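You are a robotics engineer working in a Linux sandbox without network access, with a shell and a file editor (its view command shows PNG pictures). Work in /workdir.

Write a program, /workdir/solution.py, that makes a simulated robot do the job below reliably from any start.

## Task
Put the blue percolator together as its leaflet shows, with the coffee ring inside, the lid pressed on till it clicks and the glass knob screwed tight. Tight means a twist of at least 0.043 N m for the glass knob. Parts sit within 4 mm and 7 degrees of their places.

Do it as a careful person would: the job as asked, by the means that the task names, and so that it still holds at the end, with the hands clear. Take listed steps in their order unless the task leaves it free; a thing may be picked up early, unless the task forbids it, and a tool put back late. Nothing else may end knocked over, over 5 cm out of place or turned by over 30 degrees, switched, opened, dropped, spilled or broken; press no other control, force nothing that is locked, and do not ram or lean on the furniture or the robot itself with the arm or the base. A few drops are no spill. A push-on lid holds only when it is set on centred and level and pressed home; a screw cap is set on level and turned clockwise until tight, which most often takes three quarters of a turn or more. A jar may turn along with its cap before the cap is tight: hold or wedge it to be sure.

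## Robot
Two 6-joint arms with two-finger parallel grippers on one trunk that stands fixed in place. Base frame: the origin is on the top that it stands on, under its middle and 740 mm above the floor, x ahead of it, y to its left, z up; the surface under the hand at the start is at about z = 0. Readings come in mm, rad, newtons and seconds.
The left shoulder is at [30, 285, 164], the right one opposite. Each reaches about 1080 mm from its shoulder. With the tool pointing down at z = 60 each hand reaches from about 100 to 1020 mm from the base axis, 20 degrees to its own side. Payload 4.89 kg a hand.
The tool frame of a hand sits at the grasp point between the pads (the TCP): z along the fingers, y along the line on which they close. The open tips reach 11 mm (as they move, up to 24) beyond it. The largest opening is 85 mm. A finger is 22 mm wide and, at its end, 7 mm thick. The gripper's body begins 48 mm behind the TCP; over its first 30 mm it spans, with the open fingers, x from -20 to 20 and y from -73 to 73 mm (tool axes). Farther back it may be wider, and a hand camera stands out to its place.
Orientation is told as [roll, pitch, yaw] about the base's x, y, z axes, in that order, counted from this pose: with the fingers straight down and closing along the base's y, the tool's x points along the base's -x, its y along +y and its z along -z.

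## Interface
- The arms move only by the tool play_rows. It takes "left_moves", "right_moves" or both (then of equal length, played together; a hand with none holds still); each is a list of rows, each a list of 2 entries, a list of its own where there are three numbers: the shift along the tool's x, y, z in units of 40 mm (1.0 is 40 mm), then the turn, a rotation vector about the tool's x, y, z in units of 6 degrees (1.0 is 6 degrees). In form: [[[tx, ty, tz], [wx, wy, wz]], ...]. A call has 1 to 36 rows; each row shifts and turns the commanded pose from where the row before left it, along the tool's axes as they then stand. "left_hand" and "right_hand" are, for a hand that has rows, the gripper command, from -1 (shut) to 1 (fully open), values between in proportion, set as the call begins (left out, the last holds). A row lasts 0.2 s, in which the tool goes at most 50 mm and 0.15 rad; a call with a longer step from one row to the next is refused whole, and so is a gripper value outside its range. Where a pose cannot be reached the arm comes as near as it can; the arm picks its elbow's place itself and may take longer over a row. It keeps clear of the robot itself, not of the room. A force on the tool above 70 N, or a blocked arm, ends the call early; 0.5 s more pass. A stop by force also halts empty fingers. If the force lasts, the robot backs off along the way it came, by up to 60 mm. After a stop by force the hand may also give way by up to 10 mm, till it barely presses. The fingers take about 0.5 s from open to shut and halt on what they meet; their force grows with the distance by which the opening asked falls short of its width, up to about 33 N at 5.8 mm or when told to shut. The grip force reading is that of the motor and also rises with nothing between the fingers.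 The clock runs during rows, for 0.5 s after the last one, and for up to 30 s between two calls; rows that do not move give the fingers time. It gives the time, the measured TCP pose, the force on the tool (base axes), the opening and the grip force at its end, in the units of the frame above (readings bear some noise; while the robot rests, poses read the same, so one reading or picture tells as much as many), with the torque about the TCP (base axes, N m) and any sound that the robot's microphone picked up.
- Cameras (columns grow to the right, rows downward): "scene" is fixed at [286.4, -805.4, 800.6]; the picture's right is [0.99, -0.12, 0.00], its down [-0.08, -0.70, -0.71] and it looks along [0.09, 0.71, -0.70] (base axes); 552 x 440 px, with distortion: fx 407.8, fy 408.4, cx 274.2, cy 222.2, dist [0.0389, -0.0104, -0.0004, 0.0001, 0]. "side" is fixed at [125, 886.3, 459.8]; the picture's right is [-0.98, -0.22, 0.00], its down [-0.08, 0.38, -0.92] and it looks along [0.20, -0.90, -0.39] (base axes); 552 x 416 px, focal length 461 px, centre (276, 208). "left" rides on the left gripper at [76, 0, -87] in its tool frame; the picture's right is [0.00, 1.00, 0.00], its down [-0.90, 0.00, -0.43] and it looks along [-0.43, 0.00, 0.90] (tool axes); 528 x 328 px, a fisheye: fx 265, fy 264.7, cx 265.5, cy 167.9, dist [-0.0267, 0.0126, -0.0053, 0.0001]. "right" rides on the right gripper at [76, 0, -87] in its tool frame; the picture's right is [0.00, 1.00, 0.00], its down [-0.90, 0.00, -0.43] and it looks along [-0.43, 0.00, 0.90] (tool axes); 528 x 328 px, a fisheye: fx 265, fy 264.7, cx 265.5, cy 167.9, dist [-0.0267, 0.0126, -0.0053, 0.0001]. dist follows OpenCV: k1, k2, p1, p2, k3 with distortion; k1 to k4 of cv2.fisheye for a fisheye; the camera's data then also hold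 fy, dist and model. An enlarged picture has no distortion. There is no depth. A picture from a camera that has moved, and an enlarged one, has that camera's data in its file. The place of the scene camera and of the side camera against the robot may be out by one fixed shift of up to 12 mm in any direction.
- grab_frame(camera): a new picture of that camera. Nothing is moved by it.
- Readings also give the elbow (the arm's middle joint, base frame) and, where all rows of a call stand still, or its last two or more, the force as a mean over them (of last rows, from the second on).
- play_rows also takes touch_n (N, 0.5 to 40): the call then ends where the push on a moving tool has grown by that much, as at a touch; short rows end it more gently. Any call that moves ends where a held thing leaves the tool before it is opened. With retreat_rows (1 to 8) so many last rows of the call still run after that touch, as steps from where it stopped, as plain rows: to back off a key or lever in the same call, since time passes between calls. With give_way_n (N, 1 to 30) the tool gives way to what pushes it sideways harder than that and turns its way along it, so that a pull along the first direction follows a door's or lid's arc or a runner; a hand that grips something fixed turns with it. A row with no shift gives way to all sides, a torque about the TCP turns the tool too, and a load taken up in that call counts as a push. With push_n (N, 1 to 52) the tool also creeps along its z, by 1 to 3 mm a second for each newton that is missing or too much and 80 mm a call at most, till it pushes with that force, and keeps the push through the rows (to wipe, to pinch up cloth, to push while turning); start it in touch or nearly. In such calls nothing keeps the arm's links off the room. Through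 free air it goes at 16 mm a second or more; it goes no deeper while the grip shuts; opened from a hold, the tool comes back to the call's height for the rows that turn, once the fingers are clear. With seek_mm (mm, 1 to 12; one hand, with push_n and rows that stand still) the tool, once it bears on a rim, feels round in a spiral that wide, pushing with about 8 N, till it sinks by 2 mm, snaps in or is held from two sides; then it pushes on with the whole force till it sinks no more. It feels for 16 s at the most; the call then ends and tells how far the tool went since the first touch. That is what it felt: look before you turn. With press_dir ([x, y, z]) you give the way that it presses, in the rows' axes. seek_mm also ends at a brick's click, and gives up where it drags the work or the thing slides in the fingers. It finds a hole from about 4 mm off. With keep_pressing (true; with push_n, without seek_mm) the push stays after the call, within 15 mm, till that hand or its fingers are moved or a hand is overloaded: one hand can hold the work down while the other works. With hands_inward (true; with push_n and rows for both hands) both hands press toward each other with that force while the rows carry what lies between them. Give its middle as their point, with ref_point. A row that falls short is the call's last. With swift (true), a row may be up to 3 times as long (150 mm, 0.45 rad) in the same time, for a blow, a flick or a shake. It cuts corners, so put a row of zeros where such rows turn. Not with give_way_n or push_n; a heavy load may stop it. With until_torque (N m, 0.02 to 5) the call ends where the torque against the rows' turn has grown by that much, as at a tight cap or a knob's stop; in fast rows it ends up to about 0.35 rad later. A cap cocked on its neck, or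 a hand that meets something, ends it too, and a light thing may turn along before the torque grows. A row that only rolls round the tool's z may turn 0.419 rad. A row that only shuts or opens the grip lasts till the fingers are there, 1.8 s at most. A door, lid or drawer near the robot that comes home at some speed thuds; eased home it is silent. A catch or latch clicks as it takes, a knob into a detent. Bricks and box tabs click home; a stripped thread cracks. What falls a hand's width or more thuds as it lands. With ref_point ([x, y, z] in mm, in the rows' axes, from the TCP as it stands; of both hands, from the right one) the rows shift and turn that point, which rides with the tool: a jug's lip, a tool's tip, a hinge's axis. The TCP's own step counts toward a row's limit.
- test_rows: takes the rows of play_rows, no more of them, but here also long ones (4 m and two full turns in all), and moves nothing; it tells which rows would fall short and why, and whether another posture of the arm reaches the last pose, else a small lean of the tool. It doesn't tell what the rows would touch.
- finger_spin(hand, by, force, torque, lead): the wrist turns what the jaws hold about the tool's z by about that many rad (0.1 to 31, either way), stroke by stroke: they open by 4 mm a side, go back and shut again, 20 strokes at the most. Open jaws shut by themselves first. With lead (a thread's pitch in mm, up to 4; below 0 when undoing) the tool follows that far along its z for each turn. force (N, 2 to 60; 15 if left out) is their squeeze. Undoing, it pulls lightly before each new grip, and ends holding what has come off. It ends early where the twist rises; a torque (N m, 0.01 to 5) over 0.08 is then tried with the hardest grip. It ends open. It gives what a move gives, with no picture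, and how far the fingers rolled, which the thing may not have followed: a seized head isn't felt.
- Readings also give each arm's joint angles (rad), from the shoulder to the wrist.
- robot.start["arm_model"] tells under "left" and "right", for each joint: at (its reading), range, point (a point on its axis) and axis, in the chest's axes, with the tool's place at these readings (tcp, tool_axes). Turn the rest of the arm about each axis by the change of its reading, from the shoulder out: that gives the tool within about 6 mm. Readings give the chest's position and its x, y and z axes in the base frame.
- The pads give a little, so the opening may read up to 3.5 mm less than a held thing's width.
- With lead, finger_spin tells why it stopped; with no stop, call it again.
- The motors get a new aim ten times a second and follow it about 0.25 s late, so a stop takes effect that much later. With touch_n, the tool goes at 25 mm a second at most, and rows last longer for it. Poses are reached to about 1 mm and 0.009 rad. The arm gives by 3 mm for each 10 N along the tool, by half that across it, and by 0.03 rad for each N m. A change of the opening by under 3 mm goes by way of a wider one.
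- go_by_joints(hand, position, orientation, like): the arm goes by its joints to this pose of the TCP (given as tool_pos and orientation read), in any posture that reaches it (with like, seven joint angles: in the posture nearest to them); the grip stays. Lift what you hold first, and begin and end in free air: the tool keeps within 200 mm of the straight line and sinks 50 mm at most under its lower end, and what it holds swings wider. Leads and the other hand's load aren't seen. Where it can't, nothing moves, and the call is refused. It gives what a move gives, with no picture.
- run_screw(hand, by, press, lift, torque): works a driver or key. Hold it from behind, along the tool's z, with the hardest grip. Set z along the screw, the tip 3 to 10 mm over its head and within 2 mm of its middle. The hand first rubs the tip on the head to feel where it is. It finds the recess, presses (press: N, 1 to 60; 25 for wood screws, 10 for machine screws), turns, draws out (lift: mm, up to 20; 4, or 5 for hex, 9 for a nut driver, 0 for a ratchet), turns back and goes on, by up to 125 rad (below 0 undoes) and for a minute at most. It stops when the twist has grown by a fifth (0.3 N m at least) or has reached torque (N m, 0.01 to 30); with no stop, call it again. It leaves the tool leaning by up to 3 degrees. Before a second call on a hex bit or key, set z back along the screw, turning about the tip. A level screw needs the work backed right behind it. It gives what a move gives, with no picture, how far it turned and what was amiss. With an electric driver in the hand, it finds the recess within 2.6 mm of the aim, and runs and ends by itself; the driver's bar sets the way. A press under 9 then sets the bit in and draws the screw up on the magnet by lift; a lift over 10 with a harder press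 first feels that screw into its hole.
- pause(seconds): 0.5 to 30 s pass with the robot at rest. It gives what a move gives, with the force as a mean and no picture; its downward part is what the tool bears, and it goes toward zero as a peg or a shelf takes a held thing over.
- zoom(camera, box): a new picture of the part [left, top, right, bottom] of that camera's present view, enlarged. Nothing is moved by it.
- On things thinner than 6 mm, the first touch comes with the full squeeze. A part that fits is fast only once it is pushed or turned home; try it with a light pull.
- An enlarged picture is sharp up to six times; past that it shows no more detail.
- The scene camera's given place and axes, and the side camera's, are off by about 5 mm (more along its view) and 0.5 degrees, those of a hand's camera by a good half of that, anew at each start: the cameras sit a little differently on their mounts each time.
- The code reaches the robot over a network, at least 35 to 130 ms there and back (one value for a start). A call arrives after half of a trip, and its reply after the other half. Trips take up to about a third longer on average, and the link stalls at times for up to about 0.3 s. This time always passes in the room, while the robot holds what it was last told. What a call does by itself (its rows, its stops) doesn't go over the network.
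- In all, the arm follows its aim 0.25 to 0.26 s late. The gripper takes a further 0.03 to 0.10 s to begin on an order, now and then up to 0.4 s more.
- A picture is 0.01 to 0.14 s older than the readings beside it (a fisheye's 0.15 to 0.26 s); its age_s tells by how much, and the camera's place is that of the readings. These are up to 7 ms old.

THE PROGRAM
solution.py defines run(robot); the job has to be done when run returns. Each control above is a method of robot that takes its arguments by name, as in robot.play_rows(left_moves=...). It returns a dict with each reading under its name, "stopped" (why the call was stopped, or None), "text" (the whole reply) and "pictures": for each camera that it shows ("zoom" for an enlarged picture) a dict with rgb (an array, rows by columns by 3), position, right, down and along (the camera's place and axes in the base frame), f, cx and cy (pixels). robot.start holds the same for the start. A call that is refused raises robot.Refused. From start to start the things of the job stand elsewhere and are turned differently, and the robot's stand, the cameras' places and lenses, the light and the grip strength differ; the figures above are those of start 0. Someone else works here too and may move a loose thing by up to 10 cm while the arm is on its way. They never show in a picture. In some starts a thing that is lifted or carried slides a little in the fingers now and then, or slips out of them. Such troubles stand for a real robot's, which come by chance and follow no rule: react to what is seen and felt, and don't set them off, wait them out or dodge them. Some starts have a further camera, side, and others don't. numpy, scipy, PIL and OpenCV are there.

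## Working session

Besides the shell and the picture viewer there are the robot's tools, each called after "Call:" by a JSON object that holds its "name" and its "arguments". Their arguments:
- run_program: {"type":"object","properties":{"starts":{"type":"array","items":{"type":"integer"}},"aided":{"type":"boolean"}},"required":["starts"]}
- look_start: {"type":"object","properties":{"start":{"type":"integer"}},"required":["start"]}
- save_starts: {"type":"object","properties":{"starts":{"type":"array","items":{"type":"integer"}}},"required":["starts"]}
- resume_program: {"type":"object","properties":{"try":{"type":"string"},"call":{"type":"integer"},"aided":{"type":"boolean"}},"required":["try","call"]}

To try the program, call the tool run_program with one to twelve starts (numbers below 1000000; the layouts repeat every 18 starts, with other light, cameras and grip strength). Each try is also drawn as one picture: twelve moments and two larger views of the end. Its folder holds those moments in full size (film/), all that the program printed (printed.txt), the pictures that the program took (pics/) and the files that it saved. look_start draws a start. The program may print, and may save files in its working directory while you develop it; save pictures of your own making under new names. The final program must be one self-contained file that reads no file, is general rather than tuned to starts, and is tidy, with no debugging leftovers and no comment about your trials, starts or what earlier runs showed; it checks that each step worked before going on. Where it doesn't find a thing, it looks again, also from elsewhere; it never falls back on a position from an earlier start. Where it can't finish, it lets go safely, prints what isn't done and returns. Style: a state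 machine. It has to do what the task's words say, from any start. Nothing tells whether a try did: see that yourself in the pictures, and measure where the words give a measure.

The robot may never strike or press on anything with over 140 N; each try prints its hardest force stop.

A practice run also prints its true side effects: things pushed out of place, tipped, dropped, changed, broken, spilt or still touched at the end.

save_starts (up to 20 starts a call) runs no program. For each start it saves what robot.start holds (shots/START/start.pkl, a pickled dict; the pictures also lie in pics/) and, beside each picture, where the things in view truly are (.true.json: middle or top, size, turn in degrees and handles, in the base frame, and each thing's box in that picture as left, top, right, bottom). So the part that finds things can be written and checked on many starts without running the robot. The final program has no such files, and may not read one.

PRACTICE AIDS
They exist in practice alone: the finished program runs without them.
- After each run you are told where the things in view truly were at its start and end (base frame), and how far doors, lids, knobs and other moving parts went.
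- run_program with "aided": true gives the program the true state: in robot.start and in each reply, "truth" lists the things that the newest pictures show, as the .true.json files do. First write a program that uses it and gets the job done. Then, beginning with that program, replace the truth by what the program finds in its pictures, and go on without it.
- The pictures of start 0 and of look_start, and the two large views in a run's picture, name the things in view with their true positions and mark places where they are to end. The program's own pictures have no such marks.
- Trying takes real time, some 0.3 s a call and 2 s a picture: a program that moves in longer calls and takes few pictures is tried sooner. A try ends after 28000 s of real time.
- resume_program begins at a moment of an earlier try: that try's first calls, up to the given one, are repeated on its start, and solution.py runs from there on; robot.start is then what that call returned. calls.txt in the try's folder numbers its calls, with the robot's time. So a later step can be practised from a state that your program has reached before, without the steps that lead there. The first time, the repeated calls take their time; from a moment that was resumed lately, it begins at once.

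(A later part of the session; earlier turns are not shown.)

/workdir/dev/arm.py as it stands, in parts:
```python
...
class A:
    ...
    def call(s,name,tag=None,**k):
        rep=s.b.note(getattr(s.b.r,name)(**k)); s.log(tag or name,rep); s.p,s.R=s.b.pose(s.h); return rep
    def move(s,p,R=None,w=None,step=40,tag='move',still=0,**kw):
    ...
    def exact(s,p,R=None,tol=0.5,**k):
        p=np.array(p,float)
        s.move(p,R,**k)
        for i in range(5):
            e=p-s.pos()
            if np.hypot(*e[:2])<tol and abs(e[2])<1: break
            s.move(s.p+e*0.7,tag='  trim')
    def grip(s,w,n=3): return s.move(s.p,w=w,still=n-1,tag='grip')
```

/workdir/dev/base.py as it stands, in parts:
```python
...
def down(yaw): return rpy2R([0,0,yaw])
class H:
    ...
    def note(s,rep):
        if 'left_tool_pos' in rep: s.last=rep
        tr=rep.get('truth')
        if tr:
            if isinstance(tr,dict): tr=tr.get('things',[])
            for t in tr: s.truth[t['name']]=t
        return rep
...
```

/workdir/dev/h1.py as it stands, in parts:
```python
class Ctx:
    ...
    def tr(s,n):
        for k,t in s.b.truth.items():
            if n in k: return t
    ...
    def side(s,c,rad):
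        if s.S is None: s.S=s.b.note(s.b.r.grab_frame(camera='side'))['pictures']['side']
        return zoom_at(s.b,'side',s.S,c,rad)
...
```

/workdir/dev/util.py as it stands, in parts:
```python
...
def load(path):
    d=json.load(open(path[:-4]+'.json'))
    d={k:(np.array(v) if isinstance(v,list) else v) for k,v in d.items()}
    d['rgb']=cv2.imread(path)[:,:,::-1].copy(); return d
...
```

Call:
{"name": "resume_program", "arguments": {"try": "011_start0", "call": 283, "aided": true}}

```text
start 0: the program ran to its end; ended at 571 s after 128 calls; force stops 0; side effects: perc knob is still touched; picture: runs/012_start0/film.png
truly, at the start (base frame, mm): enamel percolator pot middle [411.0, -202.0, 73.0], turned -178.0 degrees; pump stem middle [212.0, 64.0, 80.0], turned 154.0 degrees; basket spring middle [320.0, 429.0, 8.0], turned 142.0 degrees; coffee basket middle [353.0, -59.0, 23.0], turned -22.0 degrees; coffee filter ring middle [403.0, 212.0, 13.0], turned -110.0 degrees; spreader plate middle [216.0, -85.0, 9.0], turned 114.0 degrees; percolator lid middle [353.0, -435.0, 18.0], turned -64.0 degrees; glass knob middle [117.0, -252.0, 18.0], turned -83.0 degrees; percolator leaflet middle [633.0, 45.0, 133.0], turned -92.0 degrees
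truly, at the end (base frame, mm): enamel percolator pot middle [411.0, -202.0, 73.0], turned -177.0 degrees; pump stem middle [425.0, -203.0, 84.0], turned 153.0 degrees; spreader plate middle [425.0, -203.0, 139.0], turned 115.0 degrees; percolator lid middle [425.0, -202.0, 155.0], turned -64.0 degrees; glass knob middle [425.0, -202.0, 184.0], turned -7.0 degrees; percolator leaflet middle [633.0, 45.0, 133.0], turned -92.0 degrees
, ('pot', -177.0)]
move       t=488.6 p=[424.1, -202.0, 208.5] o=[0.0, -0.007, -1.094] F=[-0.8, 0.2, -0.5] T=[0.23, -0.3, 0.03] w=33.3 g=33.1 stop=None
   Tz 0.0 0.025 yaw -1.094 [('knob', 35.0), ('percolator lid', -64.0), ('pot', -177.0)]
move       t=496.0 p=[424.0, -201.8, 208.5] o=[-0.002, -0.009, -1.128] F=[-0.7, -0.3, 0.1] T=[0.2, -0.3, 0.01] w=33.3 g=32.4 stop=None
   Tz 0.003 0.018 yaw -1.128 [('knob', 33.0), ('percolator lid', -64.0), ('pot', -177.0)]
move       t=503.6 p=[424.0, -201.9, 208.5] o=[-0.002, -0.007, -1.159] F=[-0.9, -0.6, -0.5] T=[0.04, -0.3, -0.03] w=33.3 g=32.7 stop=None
   Tz 0.013 0.011 yaw -1.168 [('knob', 31.0), ('percolator lid', -64.0), ('pot', -177.0)]
move       t=511.1 p=[424.2, -201.8, 208.5] o=[-0.002, -0.007, -1.194] F=[-0.2, -0.9, 0.1] T=[0.01, -0.32, 0.01] w=33.3 g=32.9 stop=None
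   Tz -0.008 0.015 yaw -1.202 [('knob', 29.0), ('percolator lid', -63.0), ('pot', -177.0)]
move       t=518.6 p=[424.3, -201.8, 208.5] o=[0.0, -0.009, -1.231] F=[-1.5, -0.6, 2.9] T=[-0.01, -0.29, 0.01] w=33.3 g=32.8 stop=None
   Tz -0.003 0.018 yaw -1.231 [('knob', 27.0), ('percolator lid', -64.0), ('pot', -177.0)]
move       t=526.2 p=[424.6, -202.1, 208.6] o=[-0.004, -0.007, -1.334] F=[-1.5, 0.1, 0.4] T=[0.01, -0.16, 0.01] w=33.3 g=32.5 stop=None
   Tz -0.005 0.019 yaw -1.334 [('knob', 21.0), ('percolator lid', -63.0), ('pot', -177.0)]
move       t=533.7 p=[424.1, -202.0, 208.3] o=[0.0, -0.009, -1.429] F=[-1.9, -0.4, 2.3] T=[0.0, -0.06, 0.02] w=33.3 g=32.5 stop=None
   Tz -0.003 0.017 yaw -1.429 [('knob', 16.0), ('percolator lid', -64.0), ('pot', -177.0)]
move       t=541.2 p=[424.4, -201.8, 208.3] o=[0.0, -0.011, -1.532] F=[-2.7, -0.7, 3.3] T=[0.17, -0.04, 0.02] w=33.3 g=33.0 stop=None
   Tz -0.023 0.022 yaw -1.534 [('knob', 10.0), ('percolator lid', -63.0), ('pot', -177.0)]
move       t=548.7 p=[424.4, -202.0, 208.2] o=[0.004, -0.012, -1.635] F=[-2.1, -0.2, 2.2] T=[0.01, -0.1, -0.01] w=33.3 g=32.8 stop=None
   Tz 0.003 0.017 yaw -1.635 [('knob', 4.0), ('percolator lid', -63.0), ('pot', -177.0)]
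move       t=556.3 p=[424.7, -201.6, 208.2] o=[0.002, -0.012, -1.731] F=[-2.6, -1.9, 2.7] T=[-0.04, -0.05, 0.04] w=33.3 g=33.0 stop=None
   Tz -0.005 0.02 yaw -1.731 [('knob', -1.0), ('percolator lid', -64.0), ('pot', -177.0)]
move       t=563.9 p=[424.7, -201.8, 208.1] o=[0.005, -0.012, -1.838] F=[-1.4, 0.0, 1.1] T=[0.0, -0.07, 0.02] w=33.3 g=32.5 stop=None
   Tz -0.008 0.013 yaw -1.836 [('knob', -7.0), ('percolator lid', -64.0), ('pot', -177.0)]
```

```bash
cd /workdir; grep -v '^move' runs/012*/printed.txt | cut -c1-260 | head -30
```

```text
[[0.28, 0.21, 0.02], [0.25, 0.2, 0.01], [0.24, 0.22, 0.01], [0.2, 0.21, 0.02], [0.2, 0.12, -0.02]]
[[0.22, 0.19, 0.01], [0.21, 0.12, 0.01], [0.15, 0.16, 0.0], [0.23, 0.15, -0.02]]
   Tz -0.005 0.015 yaw -2.452 [('knob', -43.0), ('percolator lid', -65.0), ('pot', -179.0)]
grip       t=458.4 p=[423.4, -201.2, 208.5] o=[-0.001, -0.009, -0.956] F=[-1.1, -0.8, 3.2] T=[0.0, -0.26, 0.0] w=33.3 g=32.6 stop=None
   Tz 0.015 0.022 yaw -0.955 [('knob', 43.0), ('percolator lid', -65.0), ('pot', -178.0)]
   Tz 0.022 0.018 yaw -0.986 [('knob', 41.0), ('percolator lid', -63.0), ('pot', -177.0)]
   Tz -0.002 0.023 yaw -1.026 [('knob', 38.0), ('percolator lid', -64.0), ('pot', -177.0)]
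   Tz -0.003 0.015 yaw -1.056 [('knob', 37.0), ('percolator lid', -64.0), ('pot', -177.0)]
   Tz 0.0 0.025 yaw -1.094 [('knob', 35.0), ('percolator lid', -64.0), ('pot', -177.0)]
   Tz 0.003 0.018 yaw -1.128 [('knob', 33.0), ('percolator lid', -64.0), ('pot', -177.0)]
   Tz 0.013 0.011 yaw -1.168 [('knob', 31.0), ('percolator lid', -64.0), ('pot', -177.0)]
   Tz -0.008 0.015 yaw -1.202 [('knob', 29.0), ('percolator lid', -63.0), ('pot', -177.0)]
   Tz -0.003 0.018 yaw -1.231 [('knob', 27.0), ('percolator lid', -64.0), ('pot', -177.0)]
   Tz -0.005 0.019 yaw -1.334 [('knob', 21.0), ('percolator lid', -63.0), ('pot', -177.0)]
   Tz -0.003 0.017 yaw -1.429 [('knob', 16.0), ('percolator lid', -64.0), ('pot', -177.0)]
   Tz -0.023 0.022 yaw -1.534 [('knob', 10.0), ('percolator lid', -63.0), ('pot', -177.0)]
   Tz 0.003 0.017 yaw -1.635 [('knob', 4.0), ('percolator lid', -63.0), ('pot', -177.0)]
   Tz -0.005 0.02 yaw -1.731 [('knob', -1.0), ('percolator lid', -64.0), ('pot', -177.0)]
   Tz -0.008 0.013 yaw -1.836 [('knob', -7.0), ('percolator lid', -64.0), ('pot', -177.0)]
```

```bash
cd /workdir; cat dev/base.py dev/arm.py dev/h1.py > solution.py; cat >> solution.py <<'EOF'
def run(robot):
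    print(robot.start['text'])
    c=Ctx(robot); L,Rr=c.L,c.R
    c.side([425,-202,180],50)
    def tq(n=5):
        v=[]
        for i in range(n):
            rep=c.b.note(robot.pause(seconds=0.5)); v.append(rep['right_torque'])
        print('   T',np.round(np.mean(v,0),3),np.round(np.std(v,0)[2],3),'yaw',rep['right_orientation'][2],[ (n,c.tr(n)['yaw']) for n in('knob','percolator lid','pot')])
    Rr.grip(50); Rr.exact([425,-202,205],down(0.5)); tq(); Rr.grip(0,4); tq()
    Rr.move(Rr.p,Rr.R@Rot.from_rotvec([0,0,0.9]).as_matrix()); tq()
    for k in range(16):
        Rr.move(Rr.p,Rr.R@Rot.from_rotvec([0,0,0.07]).as_matrix()); tq()
    c.side([425,-202,180],50)
EOF
tail -2 runs/012*/calls.txt
```

```text
410 570.6 s pause
411 570.7 s zoom
```

Call:
{"name": "resume_program", "arguments": {"try": "012_start0", "call": 410, "aided": true}}

```text
start 0: the program ran to its end; ended at 706 s after 123 calls; force stops 0; side effects: perc knob is still touched; picture: runs/013_start0/film.png
truly, at the start (base frame, mm): enamel percolator pot middle [411.0, -202.0, 73.0], turned -178.0 degrees; pump stem middle [212.0, 64.0, 80.0], turned 154.0 degrees; basket spring middle [320.0, 429.0, 8.0], turned 142.0 degrees; coffee basket middle [353.0, -59.0, 23.0], turned -22.0 degrees; coffee filter ring middle [403.0, 212.0, 13.0], turned -110.0 degrees; spreader plate middle [216.0, -85.0, 9.0], turned 114.0 degrees; percolator lid middle [353.0, -435.0, 18.0], turned -64.0 degrees; glass knob middle [117.0, -252.0, 18.0], turned -83.0 degrees; percolator leaflet middle [633.0, 45.0, 133.0], turned -92.0 degrees
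truly, at the end (base frame, mm): enamel percolator pot middle [412.0, -198.0, 73.0], turned 161.0 degrees; pump stem middle [425.0, -204.0, 84.0], turned 132.0 degrees; spreader plate middle [425.0, -203.0, 139.0], turned 93.0 degrees; percolator lid middle [425.0, -203.0, 156.0], turned -117.0 degrees; glass knob middle [425.0, -203.0, 185.0], turned -124.0 degrees; percolator leaflet middle [633.0, 45.0, 133.0], turned -92.0 degrees
018  0.002] 0.015 yaw -0.82 [('knob', -83.0), ('percolator lid', -84.0), ('pot', 162.0)]
move       t=641.0 p=[424.5, -203.1, 204.4] o=[-0.004, 0.0, -0.888] F=[0.6, -1.2, -1.1] T=[-0.19, 0.06, 0.06] w=33.9 g=32.6 stop=None
   T [-0.164  0.096  0.056] 0.012 yaw -0.888 [('knob', -87.0), ('percolator lid', -85.0), ('pot', 161.0)]
move       t=647.4 p=[424.4, -202.6, 204.4] o=[-0.007, -0.002, -0.956] F=[-0.5, -0.8, -0.2] T=[-0.03, 0.11, 0.04] w=33.9 g=32.9 stop=None
   T [-0.014  0.072  0.018] 0.015 yaw -0.956 [('knob', -91.0), ('percolator lid', -85.0), ('pot', 161.0)]
move       t=653.9 p=[425.1, -202.2, 205.0] o=[0.002, 0.0, -1.026] F=[-0.4, -0.9, 0.5] T=[-0.02, 0.01, 0.0] w=33.9 g=32.6 stop=None
      | heard: pop
   T [-0.002  0.002 -0.004] 0.014 yaw -1.026 [('knob', -95.0), ('percolator lid', -89.0), ('pot', 161.0)]
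move       t=661.3 p=[425.3, -202.2, 204.8] o=[0.0, 0.0, -1.101] F=[0.0, 0.4, 1.4] T=[-0.05, 0.05, -0.04] w=33.9 g=32.5 stop=None
   T [-0.034  0.06  -0.008] 0.019 yaw -1.101 [('knob', -100.0), ('percolator lid', -93.0), ('pot', 161.0)]
move       t=667.7 p=[425.2, -202.3, 204.8] o=[-0.002, 0.0, -1.171] F=[0.0, -0.3, -0.4] T=[-0.02, 0.05, 0.01] w=33.9 g=33.0 stop=None
   T [ 0.004  0.014 -0.014] 0.017 yaw -1.171 [('knob', -104.0), ('percolator lid', -97.0), ('pot', 161.0)]
move       t=674.0 p=[425.3, -202.2, 204.8] o=[-0.002, 0.0, -1.239] F=[0.5, -0.5, 0.6] T=[0.01, 0.04, -0.03] w=33.9 g=32.8 stop=None
   T [-0.004  0.004 -0.016] 0.02 yaw -1.237 [('knob', -107.0), ('percolator lid', -101.0), ('pot', 161.0)]
move       t=680.4 p=[425.5, -202.2, 204.8] o=[0.0, 0.0, -1.307] F=[-0.3, -0.6, 3.3] T=[-0.01, 0.01, 0.04] w=33.9 g=32.8 stop=None
   T [-0.008  0.028  0.002] 0.025 yaw -1.309 [('knob', -111.0), ('percolator lid', -105.0), ('pot', 161.0)]
move       t=686.9 p=[425.5, -202.2, 204.8] o=[-0.002, 0.0, -1.379] F=[1.0, -0.2, 0.1] T=[0.01, -0.02, -0.01] w=33.9 g=33.0 stop=None
   T [ 0.     0.    -0.014] 0.021 yaw -1.379 [('knob', -116.0), ('percolator lid', -109.0), ('pot', 161.0)]
move       t=693.4 p=[425.6, -202.7, 204.9] o=[-0.001, 0.0, -1.45] F=[-1.5, 0.5, 3.0] T=[0.03, 0.03, 0.05] w=33.9 g=32.5 stop=None
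   T [0.014 0.012 0.016] 0.023 yaw -1.45 [('knob', -120.0), ('percolator lid', -113.0), ('pot', 161.0)]
move       t=699.8 p=[424.8, -202.6, 204.8] o=[0.0, 0.0, -1.52] F=[0.6, -0.4, 2.0] T=[0.01, 0.01, 0.01] w=33.9 g=32.4 stop=None
   T [-0.008 -0.006  0.024] 0.019 yaw -1.522 [('knob', -124.0), ('percolator lid', -117.0), ('pot', 161.0)]
```

```bash
cd /workdir; grep -v -e '^move' -e trim -e '^left' runs/013*/printed.txt | cut -c1-260 | head -50
```

```text
t: 570.1
right_tool_pos: [425.0, -201.7, 208.3]
right_orientation: [-0.003, -0.012, -1.836]
right_ft_force: [-1.3, -1.8, 2.5]
right_mean force: [-1.12, -2.62, 3.18]
right_torque: [-0.04, 0.07, -0.01]
right_gripper_width: 33.4
right_grasp_force: 32.5
right_joint angles: [0.225, -0.147, 0.0, 2.063, 1.908, 1.581, 2.061]
right_elbow: [-1.7, -425.4, 584.8]
chest position: [-0.0, 0.1, 164.1]
chest axes: [[1.0, 0.0, 0.0], [0.0, 1.0, 0.0], [0.0, 0.0, 1.0]]
grip       t=572.3 p=[424.9, -201.8, 208.3] o=[-0.003, -0.012, -1.836] F=[0.9, -0.1, 0.6] T=[0.01, 0.0, -0.05] w=50.4 g=0.1 stop=None
   T [ 0.    -0.014 -0.01 ] 0.018 yaw 0.501 [('knob', -8.0), ('percolator lid', -64.0), ('pot', -178.0)]
grip       t=587.7 p=[424.8, -202.4, 204.6] o=[-0.005, 0.0, 0.501] F=[-0.9, 1.7, -0.3] T=[-0.05, -0.05, -0.03] w=33.9 g=32.5 stop=None
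   T [-0.032 -0.036 -0.002] 0.007 yaw 0.501 [('knob', -8.0), ('percolator lid', -64.0), ('pot', -178.0)]
   T [-0.232  0.076  0.014] 0.008 yaw -0.402 [('knob', -59.0), ('percolator lid', -65.0), ('pot', -179.0)]
   T [-0.168  0.03   0.03 ] 0.023 yaw -0.469 [('knob', -63.0), ('percolator lid', -67.0), ('pot', 179.0)]
   T [-0.068  0.006  0.022] 0.012 yaw -0.538 [('knob', -67.0), ('percolator lid', -71.0), ('pot', 175.0)]
   T [-0.03  -0.006 -0.002] 0.007 yaw -0.609 [('knob', -71.0), ('percolator lid', -74.0), ('pot', 172.0)]
   T [ 0.01   0.03  -0.016] 0.027 yaw -0.679 [('knob', -75.0), ('percolator lid', -78.0), ('pot', 168.0)]
   T [-0.004  0.018  0.012] 0.022 yaw -0.749 [('knob', -79.0), ('percolator lid', -82.0), ('pot', 164.0)]
   T [-0.074  0.018  0.002] 0.015 yaw -0.82 [('knob', -83.0), ('percolator lid', -84.0), ('pot', 162.0)]
   T [-0.164  0.096  0.056] 0.012 yaw -0.888 [('knob', -87.0), ('percolator lid', -85.0), ('pot', 161.0)]
   T [-0.014  0.072  0.018] 0.015 yaw -0.956 [('knob', -91.0), ('percolator lid', -85.0), ('pot', 161.0)]
      | heard: pop
   T [-0.002  0.002 -0.004] 0.014 yaw -1.026 [('knob', -95.0), ('percolator lid', -89.0), ('pot', 161.0)]
   T [-0.034  0.06  -0.008] 0.019 yaw -1.101 [('knob', -100.0), ('percolator lid', -93.0), ('pot', 161.0)]
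   T [ 0.004  0.014 -0.014] 0.017 yaw -1.171 [('knob', -104.0), ('percolator lid', -97.0), ('pot', 161.0)]
   T [-0.004  0.004 -0.016] 0.02 yaw -1.237 [('knob', -107.0), ('percolator lid', -101.0), ('pot', 161.0)]
   T [-0.008  0.028  0.002] 0.025 yaw -1.309 [('knob', -111.0), ('percolator lid', -105.0), ('pot', 161.0)]
   T [ 0.     0.    -0.014] 0.021 yaw -1.379 [('knob', -116.0), ('percolator lid', -109.0), ('pot', 161.0)]
   T [0.014 0.012 0.016] 0.023 yaw -1.45 [('knob', -120.0), ('percolator lid', -113.0), ('pot', 161.0)]
   T [-0.008 -0.006  0.024] 0.019 yaw -1.522 [('knob', -124.0), ('percolator lid', -117.0), ('pot', 161.0)]
```

```bash
cd /workdir; cat dev/base.py dev/arm.py dev/h1.py > solution.py; cat >> solution.py <<'EOF'
def run(robot):
    c=Ctx(robot); L,Rr=c.L,c.R; L.R=down(0); Rr.R=down(0)
    c.side([425,-202,180],50)
    def tq(n=6):
        v=[];f=[]
        for i in range(n):
            rep=c.b.note(robot.pause(seconds=0.5)); v.append(rep['right_torque']); f.append(rep['right_ft_force'])
            if 'heard' in rep: print('HEARD',rep['heard'])
        print('   T',np.round(np.mean(v,0),3),np.round(np.mean(f,0),1),'z',rep['right_tool_pos'][2],'yaw',rep['right_orientation'][2],[ (n,c.tr(n)['yaw']) for n in('knob','percolator lid','pot')],c.tr('knob')['foot_top_z'], 'rel',(c.tr('knob')['yaw']-c.tr('percolator lid')['yaw']+180)%360-180)
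    k=c.tr('knob')['centre'][:2]
    Rr.exact([*k,211],step=10)
    rep=Rr.call('finger_spin',hand='right',by=11.3,force=15,torque=0.06,lead=3); tq()
    k=c.tr('knob')['centre'][:2]
    Rr.exact([*k,205],down(1.0)); Rr.grip(0,4); tq()
    Rr.move(Rr.p,still=5,push_n=12,keep_pressing=True); tq()
    Rr.move(Rr.p,Rr.R@Rot.from_rotvec([0,0,0.6]).as_matrix(),push_n=12,keep_pressing=True); tq()
    for k in range(22):
        Rr.move(Rr.p,Rr.R@Rot.from_rotvec([0,0,0.05]).as_matrix(),push_n=12,keep_pressing=True); tq()
    c.side([425,-202,180],50)
EOF
```

```text
(no output)
```

Call:
{"name": "resume_program", "arguments": {"try": "010_start0", "call": 266, "aided": true}}

```text
start 0: the program ran to its end; ended at 537 s after 192 calls; force stops 0; side effects: perc knob is still touched; picture: runs/014_start0/film.png
truly, at the start (base frame, mm): enamel percolator pot middle [411.0, -202.0, 73.0], turned -178.0 degrees; pump stem middle [212.0, 64.0, 80.0], turned 154.0 degrees; basket spring middle [320.0, 429.0, 8.0], turned 142.0 degrees; coffee basket middle [353.0, -59.0, 23.0], turned -22.0 degrees; coffee filter ring middle [403.0, 212.0, 13.0], turned -110.0 degrees; spreader plate middle [216.0, -85.0, 9.0], turned 114.0 degrees; percolator lid middle [353.0, -435.0, 18.0], turned -64.0 degrees; glass knob middle [117.0, -252.0, 18.0], turned -83.0 degrees; percolator leaflet middle [633.0, 45.0, 133.0], turned -92.0 degrees
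truly, at the end (base frame, mm): enamel percolator pot middle [414.0, -198.0, 73.0], turned 167.0 degrees; pump stem middle [428.0, -202.0, 84.0], turned 137.0 degrees; spreader plate middle [428.0, -202.0, 139.0], turned 99.0 degrees; percolator lid middle [427.0, -201.0, 155.0], turned -85.0 degrees; glass knob middle [427.0, -201.0, 184.0], turned -104.0 degrees; percolator leaflet middle [633.0, 45.0, 133.0], turned -92.0 degrees
 -0.293] F=[1.4, 1.7, 10.2] T=[-0.03, 0.08, 0.28] w=33.6 g=32.7 stop=None
   T [-0.038  0.012  0.043] [-0.   0.4 11.4] z 204.2 yaw -0.3 [('knob', -84.0), ('percolator lid', -66.0), ('pot', -179.0)] [166.0, 201.0] rel -18.0
move       t=477.3 p=[427.1, -200.4, 204.1] o=[0.0, 0.002, -0.339] F=[-0.3, 1.0, 11.4] T=[0.0, -0.03, 0.17] w=33.6 g=31.9 stop=None
   T [-0.045 -0.01   0.102] [ 0.4  1.4 11.3] z 204.1 yaw -0.344 [('knob', -87.0), ('percolator lid', -68.0), ('pot', 180.0)] [166.0, 201.0] rel -19.0
move       t=484.9 p=[427.2, -201.0, 204.1] o=[0.002, 0.002, -0.386] F=[0.8, 0.2, 11.6] T=[-0.08, -0.02, 0.22] w=33.6 g=32.7 stop=None
   T [-0.09   0.062  0.033] [-0.  -1.2 11.9] z 204.1 yaw -0.396 [('knob', -89.0), ('percolator lid', -70.0), ('pot', 178.0)] [166.0, 201.0] rel -19.0
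move       t=492.6 p=[427.2, -200.7, 204.1] o=[-0.001, 0.0, -0.438] F=[-0.7, 0.7, 13.6] T=[-0.05, 0.01, 0.33] w=33.6 g=32.9 stop=None
   T [-0.077  0.002  0.112] [-0.2 -1.4 12.1] z 204.1 yaw -0.445 [('knob', -92.0), ('percolator lid', -73.0), ('pot', 177.0)] [166.0, 201.0] rel -19.0
move       t=500.2 p=[427.1, -201.0, 204.1] o=[-0.002, -0.002, -0.49] F=[-0.3, -0.7, 12.6] T=[-0.03, 0.12, 0.22] w=33.6 g=32.8 stop=None
   T [-0.083  0.078  0.062] [-0.5 -0.4 12.1] z 204.1 yaw -0.498 [('knob', -94.0), ('percolator lid', -75.0), ('pot', 175.0)] [166.0, 201.0] rel -19.0
move       t=507.8 p=[427.1, -200.8, 204.1] o=[-0.001, -0.001, -0.539] F=[-0.5, -1.5, 11.6] T=[-0.03, 0.11, 0.24] w=33.6 g=32.0 stop=None
   T [-0.12   0.078  0.065] [-0.6 -0.6 11.8] z 204.1 yaw -0.548 [('knob', -97.0), ('percolator lid', -78.0), ('pot', 173.0)] [166.0, 201.0] rel -19.0
move       t=515.3 p=[427.3, -200.6, 204.1] o=[-0.004, 0.0, -0.59] F=[0.8, 1.1, 10.6] T=[-0.07, -0.07, 0.32] w=33.6 g=32.7 stop=None
   T [-0.015  0.03   0.043] [-0.2  1.4 11.3] z 203.9 yaw -0.597 [('knob', -99.0), ('percolator lid', -80.0), ('pot', 172.0)] [166.0, 201.0] rel -19.0
move       t=522.8 p=[427.0, -200.5, 203.9] o=[0.0, 0.002, -0.638] F=[-0.9, -1.2, 11.8] T=[-0.03, -0.08, 0.3] w=33.6 g=32.8 stop=None
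   T [-0.038  0.075  0.113] [ 0.   0.9 11.7] z 203.9 yaw -0.644 [('knob', -102.0), ('percolator lid', -83.0), ('pot', 169.0)] [166.0, 201.0] rel -19.0
move       t=530.3 p=[426.9, -200.9, 203.9] o=[0.002, 0.0, -0.691] F=[0.8, 1.2, 11.5] T=[-0.09, 0.12, 0.26] w=33.6 g=32.8 stop=None
   T [-0.093  0.113  0.128] [ 0.3  1.3 12. ] z 203.9 yaw -0.696 [('knob', -104.0), ('percolator lid', -85.0), ('pot', 167.0)] [166.0, 201.0] rel -19.0
```

```bash
cd /workdir; grep -v -e '^move' -e trim -e '^left' runs/014*/printed.txt | cut -c1-200 | uniq | head -70
```

```text
finger_spin t=332.3 p=[426.4, -201.5, 206.1] o=[0.002, 0.002, -1.875] F=[0.0, -0.4, 0.7] T=[0.0, -0.05, -0.02] w=50.3 g=0.1 stop=None
      | fingers rolled: 11.292
      | strokes: 5
   T [-0.005  0.003  0.002] [-0.2 -0.2  0.2] z 206.1 yaw -1.875 [('knob', -11.0), ('percolator lid', -65.0), ('pot', -179.0)] [167.0, 202.0] rel 54.0
grip       t=347.2 p=[426.4, -201.2, 205.4] o=[0.007, 0.0, 0.997] F=[0.3, 0.0, -0.4] T=[0.0, -0.01, -0.01] w=33.6 g=32.9 stop=None
   T [ 0.002 -0.015  0.01 ] [ 0.4 -0.2  0. ] z 205.4 yaw 0.997 [('knob', -11.0), ('percolator lid', -65.0), ('pot', -179.0)] [167.0, 202.0] rel 54.0
   T [-0.037  0.055  0.012] [-3.  -0.8 12.4] z 205.3 yaw 0.996 [('knob', -11.0), ('percolator lid', -65.0), ('pot', -179.0)] [167.0, 202.0] rel 54.0
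   T [-0.025  0.078 -0.017] [-3.  -1.  12.1] z 204.9 yaw 0.403 [('knob', -45.0), ('percolator lid', -65.0), ('pot', -179.0)] [167.0, 202.0] rel 20.0
   T [-0.073 -0.007 -0.005] [-2.8 -1.  11.9] z 205.0 yaw 0.349 [('knob', -48.0), ('percolator lid', -65.0), ('pot', -179.0)] [167.0, 202.0] rel 17.0
   T [-0.033 -0.013  0.008] [-0.  -1.8 11.8] z 204.9 yaw 0.3 [('knob', -51.0), ('percolator lid', -65.0), ('pot', -179.0)] [167.0, 202.0] rel 14.0
   T [-0.012 -0.027 -0.002] [-0.4 -1.3 11.4] z 204.8 yaw 0.251 [('knob', -54.0), ('percolator lid', -65.0), ('pot', -179.0)] [167.0, 202.0] rel 11.0
   T [ 0.003  0.052 -0.   ] [-0.2  1.6 11.6] z 204.8 yaw 0.201 [('knob', -57.0), ('percolator lid', -65.0), ('pot', -179.0)] [167.0, 202.0] rel 8.0
   T [-0.077 -0.057  0.02 ] [-0.3 -1.3 11.7] z 204.7 yaw 0.15 [('knob', -59.0), ('percolator lid', -65.0), ('pot', -179.0)] [167.0, 202.0] rel 6.0
   T [-0.04  -0.037  0.025] [-0.1  1.8 11.4] z 204.6 yaw 0.105 [('knob', -62.0), ('percolator lid', -65.0), ('pot', -179.0)] [167.0, 202.0] rel 3.0
   T [-0.073 -0.032  0.023] [-0.4 -1.5 11.9] z 204.6 yaw 0.054 [('knob', -65.0), ('percolator lid', -65.0), ('pot', -179.0)] [166.0, 202.0] rel 0.0
   T [-0.055 -0.05  -0.013] [-0.   1.7 11.6] z 204.5 yaw 0.007 [('knob', -68.0), ('percolator lid', -65.0), ('pot', -179.0)] [166.0, 202.0] rel -3.0
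   T [-0.092 -0.057  0.05 ] [ 0.3 -1.2 11.6] z 204.4 yaw -0.05 [('knob', -71.0), ('percolator lid', -65.0), ('pot', -179.0)] [166.0, 202.0] rel -6.0
   T [-0.072 -0.043  0.002] [ 0.4  1.9 11.2] z 204.4 yaw -0.101 [('knob', -74.0), ('percolator lid', -65.0), ('pot', -179.0)] [166.0, 202.0] rel -9.0
   T [-0.193  0.002  0.01 ] [ 0.  -1.  11.8] z 204.3 yaw -0.152 [('knob', -76.0), ('percolator lid', -65.0), ('pot', -179.0)] [166.0, 201.0] rel -11.0
   T [0.007 0.053 0.07 ] [-0.2 -1.7 11.8] z 204.2 yaw -0.199 [('knob', -79.0), ('percolator lid', -65.0), ('pot', -179.0)] [166.0, 201.0] rel -14.0
   T [-0.12  -0.03   0.042] [-0.1 -1.2 11.5] z 204.2 yaw -0.246 [('knob', -82.0), ('percolator lid', -65.0), ('pot', -179.0)] [166.0, 201.0] rel -17.0
   T [-0.038  0.012  0.043] [-0.   0.4 11.4] z 204.2 yaw -0.3 [('knob', -84.0), ('percolator lid', -66.0), ('pot', -179.0)] [166.0, 201.0] rel -18.0
   T [-0.045 -0.01   0.102] [ 0.4  1.4 11.3] z 204.1 yaw -0.344 [('knob', -87.0), ('percolator lid', -68.0), ('pot', 180.0)] [166.0, 201.0] rel -19.0
   T [-0.09   0.062  0.033] [-0.  -1.2 11.9] z 204.1 yaw -0.396 [('knob', -89.0), ('percolator lid', -70.0), ('pot', 178.0)] [166.0, 201.0] rel -19.0
   T [-0.077  0.002  0.112] [-0.2 -1.4 12.1] z 204.1 yaw -0.445 [('knob', -92.0), ('percolator lid', -73.0), ('pot', 177.0)] [166.0, 201.0] rel -19.0
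   T [-0.083  0.078  0.062] [-0.5 -0.4 12.1] z 204.1 yaw -0.498 [('knob', -94.0), ('percolator lid', -75.0), ('pot', 175.0)] [166.0, 201.0] rel -19.0
   T [-0.12   0.078  0.065] [-0.6 -0.6 11.8] z 204.1 yaw -0.548 [('knob', -97.0), ('percolator lid', -78.0), ('pot', 173.0)] [166.0, 201.0] rel -19.0
   T [-0.015  0.03   0.043] [-0.2  1.4 11.3] z 203.9 yaw -0.597 [('knob', -99.0), ('percolator lid', -80.0), ('pot', 172.0)] [166.0, 201.0] rel -19.0
   T [-0.038  0.075  0.113] [ 0.   0.9 11.7] z 203.9 yaw -0.644 [('knob', -102.0), ('percolator lid', -83.0), ('pot', 169.0)] [166.0, 201.0] rel -19.0
   T [-0.093  0.113  0.128] [ 0.3  1.3 12. ] z 203.9 yaw -0.696 [('knob', -104.0), ('percolator lid', -85.0), ('pot', 167.0)] [166.0, 201.0] rel -19.0
```

```bash
cd /workdir; grep -e '^move' -e 'rel ' runs/014*/printed.txt | tail -48 | sed -e 's/.*F=/F=/' -e 's/ w=.*//' -e 's/.*rel/rel/' | paste - - ; echo; grep -e '^move' runs/013*/printed.txt | sed -e 's/.*p=/p=/' -e 's/ w=.*//' | head -12
```

```text
F=[-2.9, -1.0, 12.1] T=[-0.03, 0.11, 0.0]	rel 54.0
F=[-2.6, -1.0, 9.7] T=[-0.03, 0.08, 0.0]	rel 20.0
F=[0.1, -1.2, 11.3] T=[-0.01, 0.08, 0.0]	rel 17.0
F=[0.3, -1.3, 12.0] T=[-0.04, -0.08, 0.03]	rel 14.0
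F=[-0.6, -2.0, 13.0] T=[-0.02, -0.07, -0.01]	rel 11.0
F=[-0.5, -0.6, 11.5] T=[0.05, -0.04, 0.0]	rel 8.0
F=[0.1, -1.8, 11.4] T=[-0.05, -0.14, 0.02]	rel 6.0
F=[0.6, 2.0, 10.6] T=[-0.05, -0.05, 0.04]	rel 3.0
F=[-0.9, -1.2, 10.4] T=[-0.04, -0.04, 0.06]	rel 0.0
F=[0.3, 0.7, 11.6] T=[-0.04, 0.01, 0.06]	rel -3.0
F=[-1.6, -2.3, 10.7] T=[-0.03, -0.01, 0.06]	rel -6.0
F=[0.0, 1.7, 11.0] T=[-0.04, -0.06, 0.08]	rel -9.0
F=[0.1, -1.8, 14.2] T=[-0.24, 0.03, 0.06]	rel -11.0
F=[-1.1, -1.9, 11.2] T=[0.0, 0.1, 0.07]	rel -14.0
F=[-0.7, -1.0, 11.5] T=[-0.07, -0.07, 0.07]	rel -17.0
F=[1.4, 1.7, 10.2] T=[-0.03, 0.08, 0.28]	rel -18.0
F=[-0.3, 1.0, 11.4] T=[0.0, -0.03, 0.17]	rel -19.0
F=[0.8, 0.2, 11.6] T=[-0.08, -0.02, 0.22]	rel -19.0
F=[-0.7, 0.7, 13.6] T=[-0.05, 0.01, 0.33]	rel -19.0
F=[-0.3, -0.7, 12.6] T=[-0.03, 0.12, 0.22]	rel -19.0
F=[-0.5, -1.5, 11.6] T=[-0.03, 0.11, 0.24]	rel -19.0
F=[0.8, 1.1, 10.6] T=[-0.07, -0.07, 0.32]	rel -19.0
F=[-0.9, -1.2, 11.8] T=[-0.03, -0.08, 0.3]	rel -19.0
F=[0.8, 1.2, 11.5] T=[-0.09, 0.12, 0.26]	rel -19.0

p=None
p=None
p=None
p=None
p=None
p=None
p=None
p=None
p=None
p=None
p=None
p=None
```

```bash
cd /workdir; mkdir -p src
cat > src/10_geom.py <<'EOF'
# ---------------------------------------------------------------- geometry

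UP = np.array([0.0, 0.0, 1.0])
FINGERS_DOWN = np.diag([-1.0, 1.0, -1.0])


def frame(position, axes=np.eye(3)):
    """A pose as a 4 x 4 matrix."""
    pose = np.eye(4)
    pose[:3, :3], pose[:3, 3] = axes, position
    return pose


def turn(vector):
    return Rotation.from_rotvec(vector).as_matrix()


def turn_vector(axes):
    return Rotation.from_matrix(axes).as_rotvec()


def shifted(pose, shift):
    return frame(pose[:3, 3] + shift, pose[:3, :3])


def carried(pose, points):
    return np.asarray(points, float) @ pose[:3, :3].T + pose[:3, 3]


def unit(vectors):
    return vectors / (np.linalg.norm(vectors, axis=-1, keepdims=True) + 1e-9)


def wrap(angle):
    return (angle + np.pi) % (2 * np.pi) - np.pi


def hand_axes(yaw, lean=0.0):
    """Fingers down, turned by yaw, then leant about the line on which they close."""
    return turn(UP * yaw) @ FINGERS_DOWN @ turn([0.0, lean, 0.0])


def yaw_of(pose):
    return np.arctan2(-pose[0, 1], pose[1, 1])


def tilt_of(pose):
    return np.arccos(np.clip(pose[2, 2], -1, 1))


def between(a, b, share):
    swing = turn_vector(a[:3, :3].T @ b[:3, :3])
    return frame(a[:3, 3] + share * (b[:3, 3] - a[:3, 3]), a[:3, :3] @ turn(share * swing))


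def gap_to_rod(points, a, b):
    """Distance of points from the segment a-b."""
    along = b - a
    share = np.clip((points - a) @ along / (along @ along + 1e-9), 0, 1)
    return np.linalg.norm(points - a - share[..., None] * along, axis=-1)


def fingertip(opening):
    """How far the fingertips reach beyond the TCP."""
    return np.sqrt(57.0 ** 2 - (opening / 2 - 6.2) ** 2) - 33.0


def hand_blocks(opening):
    """The gripper as convex blocks of eight corners each, in the tool frame."""
    def block(half_x, outline, x=0.0):
        return [(x + side * half_x, y, z) for side in (-1, 1) for y, z in outline]

    def box(half_x, y0, y1, z0, z1, x=0.0):
        return block(half_x, [(y0, z0), (y1, z0), (y1, z1), (y0, z1)], x)

    pad, tip = opening / 2, fingertip(opening)
    knuckle = np.interp(opening, [0, 85], [64, 73]), np.interp(opening, [0, 85], [-62, -90])
    finger = np.array([
        box(11, pad, pad + 7, tip - 38, tip),
        box(11, pad + 6, pad + 14, tip - 42, tip - 6),
        block(13.5, [(pad, tip - 39), (pad + 14, tip - 38), (pad + 32, tip - 46), (pad + 28, tip - 58)]),
        block(8, [(pad + 20, tip - 50), (pad + 32, tip - 48), knuckle, (knuckle[0] - 12, knuckle[1] - 8)]),
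        block(19, [(pad, tip - 46), (pad + 14, tip - 48), (20, -80), (5, -80)])])
    body = np.array([
        block(13, [(-20, -48), (20, -48), (43, -80), (-43, -80)]),
        box(13, -62, 62, -102, -78),
        box(32, -38, 38, -150, -102),
        box(12, -14, 14, -125, -82, x=-43)])
    return np.concatenate([finger, finger * [1, -1, 1], body])
EOF
cat > src/30_arm.py <<'EOF'
# -------------------------------------------------------------------- arms

STILL = [[0.0, 0.0, 0.0], [0.0, 0.0, 0.0]]
ROW_MM, ROW_RAD, MOST_ROWS = 40.0, np.radians(6), 36


class Arm:
    """One arm: its readings, its kinematics, its moves and its camera."""

    def __init__(self, link, side):
        self.link, self.side = link, side
        self.sign = 1.0 if side == "left" else -1.0
        model = link.reading["arm_model"][side]
        point, across = np.array(model["point"]), np.array(model["axis"][1])
        self.base = point[0] * [1, 1, 0] + link.reading["chest position"]

        def in_plane(vector):
            return np.linalg.norm(np.cross(vector, across))

        self.upper, self.fore = in_plane(point[3] - point[1]), in_plane(point[4] - point[3])
        self.offset = abs((point[5] - point[0]) @ across)
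        self.wrist_link = in_plane(point[6] - point[5]) / np.sqrt(2)
        self.hand_length = np.linalg.norm(point[6] - model["tcp"]) + self.wrist_link
        self.aim = self.pose
        self.lens = link.reading["pictures"][side]
        self.mount = np.linalg.inv(self.pose) @ camera_pose(self.lens)
        self.correction = np.eye(4)

    def read(self, name):
        return self.link.reading[f"{self.side}_{name}"]

    @property
    def pose(self):
        return frame(self.read("tool_pos"), Rotation.from_euler("xyz", self.read("orientation")).as_matrix() @ FINGERS_DOWN)

    @property
    def opening(self):
        return float(self.read("gripper_width"))

    # Kinematics, for the posture with the elbow up.

    def wrist(self, pose):
        return pose[:3, 3] - self.hand_length * pose[:3, 2]

    def heading(self, pose):
        """The direction of the plane in which the arm folds."""
        x, y, _ = self.wrist(pose) - self.base
        return np.arctan2(y, x) + self.sign * np.arcsin(min(1.0, self.offset / np.hypot(x, y)))

    def roll(self, pose):
        """About the angle of the last joint."""
        return wrap(yaw_of(pose) - self.heading(pose))

    def links(self, pose):
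        """The arm as rods (end, end, radius) from the foot to the hand, or None if it can't take this pose."""
        wrist, heading = self.wrist(pose), self.heading(pose)
        if np.hypot(*(wrist - self.base)[:2]) < self.offset + 35:
            return None
        ahead = np.array([np.cos(heading), np.sin(heading), 0.0])
        inward = self.sign * np.cross(ahead, UP)
        bend = self.sign * np.cross(inward, pose[:3, 2])
        if np.linalg.norm(bend) < 0.4:
            return None
        bend = unit(bend)
        corner = wrist - self.wrist_link * bend
        out, height = (corner - self.base) @ ahead, corner[2] - self.base[2]
        span = np.hypot(out, height)
        if not 150 < span < self.upper + self.fore - 25:
            return None
        rise = np.arctan2(height, out) + np.arccos((span ** 2 + self.upper ** 2 - self.fore ** 2) / (2 * span * self.upper))
        elbow = self.base + self.upper * (np.cos(rise) * ahead + np.sin(rise) * UP)
        side = self.offset * inward
        return [(self.base * [1, 1, 0], self.base + 10 * UP, 66.0),
                (self.base, self.base + 1.1 * side, 62.0),
                (self.base + side, elbow + side, 50.0),
                (elbow + 1.1 * side, elbow, 62.0),
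                (elbow, corner - side, 42.0),
                (corner - 1.1 * side, corner, 42.0),
                (corner, wrist + 15 * bend, 42.0),
                (wrist - 15 * pose[:3, 2], wrist + 90 * pose[:3, 2], 42.0)]

    # Paths are lists of poses, one for each row.

    @staticmethod
    def line(start, goal, step=30.0):
        swing = np.linalg.norm(turn_vector(start[:3, :3].T @ goal[:3, :3]))
        count = int(max(1, np.ceil(np.linalg.norm(goal[:3, 3] - start[:3, 3]) / step), np.ceil(swing / 0.13)))
        return [between(start, goal, (k + 1) / count) for k in range(count)]

    def sweep(self, start, goal):
        """A path that swings the wrist round the arm's foot and keeps the last joint within its range."""
        def polar(pose):
            x, y, z = self.wrist(pose) - self.base
            return np.array([np.hypot(x, y), np.arctan2(y, x), z, self.heading(pose) + self.roll(pose)])

        ends = polar(start), polar(goal)
        leans = [frame(np.zeros(3), turn(-UP * end[3]) @ pose[:3, :3]) for end, pose in zip(ends, (start, goal))]

        def at(share):
            radius, angle, z, yaw = ends[0] + share * (ends[1] - ends[0])
            axes = turn(UP * yaw) @ between(*leans, share)[:3, :3]
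            wrist = self.base + [radius * np.cos(angle), radius * np.sin(angle), z]
            return frame(wrist + self.hand_length * axes[:, 2], axes)

        probes = [at(share) for share in np.linspace(0, 1, 9)]
        pace = max(max(np.linalg.norm(b[:3, 3] - a[:3, 3]) / 40, np.linalg.norm(turn_vector(a[:3, :3].T @ b[:3, :3])) / 0.14)
                   for a, b in zip(probes, probes[1:]))
        count = int(np.ceil(8 * pace)) + 1
        return [at((k + 1) / count) for k in range(count)]

    def rows(self, path):
        rows, last = [], self.aim
        for pose in path:
            step = np.linalg.inv(last) @ pose
            rows.append([(step[:3, 3] / ROW_MM).tolist(), (turn_vector(step[:3, :3]) / ROW_RAD).tolist()])
            last = pose
        return rows

    def reaches(self, path):
        """Whether the robot says that it can follow this path."""
        path = path[::-1][::int(np.ceil(len(path) / 12))][::-1]
        return "fall short" not in self.link.call("test_rows", **{f"{self.side}_moves": self.rows(path)})["text"]

    # Moves return why they were stopped, or None.

    def follow(self, path, opening=None, rest=0, **options):
        path = list(path) + [path[-1] if path else self.aim] * rest
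        if opening is not None:
            options[f"{self.side}_hand"] = float(np.clip(opening / 42.5 - 1, -1, 1))
        for first in range(0, len(path), MOST_ROWS):
            piece = path[first:first + MOST_ROWS]
            reply = self.link.call("play_rows", **{f"{self.side}_moves": self.rows(piece)}, **options)
            short = np.linalg.norm(self.pose[:3, 3] - piece[-1][:3, 3]) > 14
            if reply["stopped"] or (short and "push_n" not in options):
                self.aim = self.pose
                return reply["stopped"] or "the arm fell short"
            self.aim = shifted(piece[-1], UP * (self.pose[2, 3] - piece[-1][2, 3]) * ("push_n" in options))
        return None

    def move(self, goal, step=30.0, **options):
        return self.follow(self.line(self.aim, goal, step), **options)

    def grip(self, opening):
        return self.follow([], opening, rest=4)

    def settle(self, goal, within=0.6, **options):
        """Go to a pose, and trim it until the readings agree."""
        stopped = self.move(goal, 12.0, **options)
        for _ in range(6):
            error = goal[:3, 3] - self.pose[:3, 3]
            swing = turn_vector(goal[:3, :3] @ self.pose[:3, :3].T)
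            if stopped or (np.hypot(*error[:2]) < within and abs(error[2]) < 1.2 and np.linalg.norm(swing) < 0.007):
                break
            swing *= np.linalg.norm(swing) > 0.004
            self.aim = frame(goal[:3, 3] - 0.7 * error, turn(-0.7 * swing) @ goal[:3, :3])
            stopped = self.move(goal, **options)
        return stopped

    # Pictures.

    def picture(self):
        picture = self.link.call("grab_frame", camera=self.side)["pictures"][self.side]
        return View(picture, self.correction, self.pose, self.opening)

    def close_up(self, points):
        """An enlarged picture of the part of the view that holds these points, or None if they are out of sight."""
        view = View(self.lens)
        view.pose = self.pose @ self.mount
        pixels = view.project(points)
        low, high = np.maximum(pixels.min(0) - 6, 0), np.minimum(pixels.max(0) + 6, view.size)
        if min(high - low) < 12:
            return None
        reply = self.link.call("zoom", camera=self.side, box=[int(v) for v in (*low, *high)])
        return View(reply["pictures"]["zoom"], self.correction, self.pose, self.opening)


class Link:
    """The robot, with its newest readings and the sounds heard so far."""

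    def __init__(self, robot):
        self.robot, self.reading, self.sounds = robot, dict(robot.start), []

    def call(self, name, **arguments):
        reply = getattr(self.robot, name)(**arguments)
        self.reading.update({key: value for key, value in reply.items() if key != "pictures"})
        if reply.get("heard"):
            self.sounds.append(str(reply["heard"]))
        return reply
EOF
cat > src/20_view.py <<'EOF'
# ---------------------------------------------------------------- pictures

def camera_pose(picture):
    axes = np.array([picture["right"], picture["down"], picture["along"]], float).T
    return frame(picture["position"], Rotation.from_matrix(axes).as_matrix())


class View:
    """A picture with its camera, and the hand's state when it was taken."""

    def __init__(self, picture, correction=np.eye(4), tool=None, opening=85.0):
        self.picture, self.tool, self.opening = picture, tool, opening
        self.given = camera_pose(picture)
        self.pose = self.given @ correction
        self.size = np.array(picture["rgb"].shape[1::-1])

    def project(self, points):
        x, y, z = np.moveaxis((np.asarray(points, float) - self.pose[:3, 3]) @ self.pose[:3, :3], -1, 0)
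        lens = self.picture
        if lens.get("model") == "fisheye":
            side = np.hypot(x, y) + 1e-9
            angle = np.minimum(np.arctan2(side, z), 1.4)
            scale = angle * np.polyval([*lens["dist"][::-1], 1.0], angle ** 2) / side
        else:
            scale = 1 / np.maximum(z, 1.0)
        return np.stack([lens["cx"] + lens["f"] * x * scale, lens["cy"] + lens.get("fy", lens["f"]) * y * scale], -1)
EOF
cat > src/00_head.py <<'EOF'
import cv2
import numpy as np
from scipy.optimize import least_squares
from scipy.spatial.transform import Rotation

EOF
cat > dev/collect.py <<'EOF'
import pickle
def run(robot):
    link=Link(robot); arms=[Arm(link,'left'),Arm(link,'right')]
    T={t['name']:t for t in robot.start['truth']}
    data=dict(survey=[],calib=[],close=[])
    def note():
        for t in link.reading.get('truth',[]): T[t['name']]=t
        return dict(T)
    def pack(a,v): return dict(side=a.side,picture=v.picture,tool=v.tool,opening=v.opening,truth=note())
    def park(a): return frame([300,a.sign*560,400],hand_axes(a.sign*0.6))
    def go(a,g,**k):
        p=a.sweep(a.aim,g)
        if not a.reaches(p): print('cannot',a.side,g[:3,3].round(),link.reading['text'][:150]); return False
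        s=a.follow(p,rest=2,**k)
        if s: print('stopped',s)
        return True
    for a in arms: a.move(shifted(a.aim,UP*(400-a.aim[2,3])))
    for a in arms: go(a,park(a))
    print([(a.upper,a.fore,a.offset,a.wrist_link,a.hand_length,a.base) for a in arms])
    for a in arms:
        for x,y in ((330,480),(380,250),(330,20),(110,130)):
            R=hand_axes(0,0.445); g=frame(np.array([x,a.sign*y,480])-R@a.mount[:3,3],R)
            if go(a,g): data['survey'].append(pack(a,a.picture()))
        t=T['enamel percolator pot']; y=np.radians(t['yaw']); pot=np.array([t['centre'][0]-13.5*np.cos(y),t['centre'][1]-13.5*np.sin(y),145])
        ring=np.array([[65*np.cos(u),65*np.sin(u),0] for u in np.linspace(0,6.28,12)])+pot
        hd=a.heading(frame(pot,hand_axes(0)))
        for roll,off in ((-2.4,(0,0,85)),(-1.2,(35,50,190)),(0,(0,-45,95)),(0.7,(-50,0,190)),(1.6,(10,45,90)),(2.6,(30,-50,180))):
            R=hand_axes(hd+roll); g=frame(pot-R@np.array(off,float),R)
            if go(a,g): data['calib'].append(pack(a,a.close_up(ring)))
        a.move(shifted(a.aim,UP*(400-a.aim[2,3]))); go(a,park(a))
    pickle.dump(data,open('data.pkl','wb'))
EOF
cat src/00_head.py src/10_geom.py src/20_view.py src/30_arm.py dev/collect.py > solution.py; python3 - <<'EOF'
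import pickle,sys
sys.path.insert(0,'/workdir')
from solution import *
class R: start=pickle.load(open('/workdir/shots/3/start.pkl','rb'))
l=Link(R)
for s in('left','right'):
    a=Arm(l,s); print(a.upper,a.fore,a.offset,a.wrist_link,a.hand_length,a.base,a.heading(a.pose),a.roll(a.pose),a.read('elbow'),a.read('joint angles'))
    for k in a.links(a.pose): print(np.round(k[0]),np.round(k[1]))
    print(a.mount.round(3)); 
print((hand_axes(0,0.445)@a.mount[:3,:3]).round(2))
EOF
```

```text
424.9843979649498 391.98257380976 133.95798000000002 100.01815228695263 242.0181522869526 [ 60.1 419.9 164. ] -0.052010553837733786 0.05201055383773401 [10.9, 418.4, 588.6] [0.052, -0.115, 0.0, 1.702, 1.587, 1.571, 0.052]
[ 60. 420.   0.] [ 60. 420. 174.]
[ 60. 420. 164.] [ 52. 273. 164.]
[ 53. 286. 164.] [  4. 289. 586.]
[  3. 275. 586.] [ 11. 422. 586.]
[ 11. 422. 586.] [402. 402. 580.]
[403. 415. 580.] [396. 268. 580.]
[396. 268. 580.] [510. 262. 580.]
[495. 263. 595.] [495. 263. 490.]
[[ 1.00e-03 -9.03e-01 -4.30e-01  7.53e+01]
 [ 1.00e+00  1.00e-03 -0.00e+00 -8.00e-01]
 [ 1.00e-03 -4.30e-01  9.03e-01 -8.75e+01]
 [ 0.00e+00  0.00e+00  0.00e+00  1.00e+00]]
425.0204792495506 391.95428377045005 134.01737999999997 100.02459494382018 242.02529916742603 [  60.1 -420.1  164. ] -0.11887673417310501 0.1208707341591051 [161.1, -426.7, 576.6] [-0.119, 0.236, 0.0, 1.421, 1.66, 1.574, -0.12]
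[  60. -420.    0.] [  60. -420.  174.]
[  60. -420.  164.] [  78. -274.  164.]
[  76. -287.  164.] [ 175. -299.  577.]
[ 176. -285.  577.] [ 159. -432.  577.]
[ 159. -432.  577.] [ 546. -478.  543.]
[ 545. -491.  543.] [ 562. -345.  543.]
[ 562. -345.  543.] [ 677. -359.  543.]
[ 662. -357.  558.] [ 662. -357.  453.]
[[ -0.     -0.903  -0.429  76.622]
 [  1.      0.     -0.      0.789]
 [  0.     -0.429   0.903 -88.156]
 [  0.      0.      0.      1.   ]]
[[-0.  1. -0.]
 [ 1.  0. -0.]
 [-0. -0. -1.]]
```

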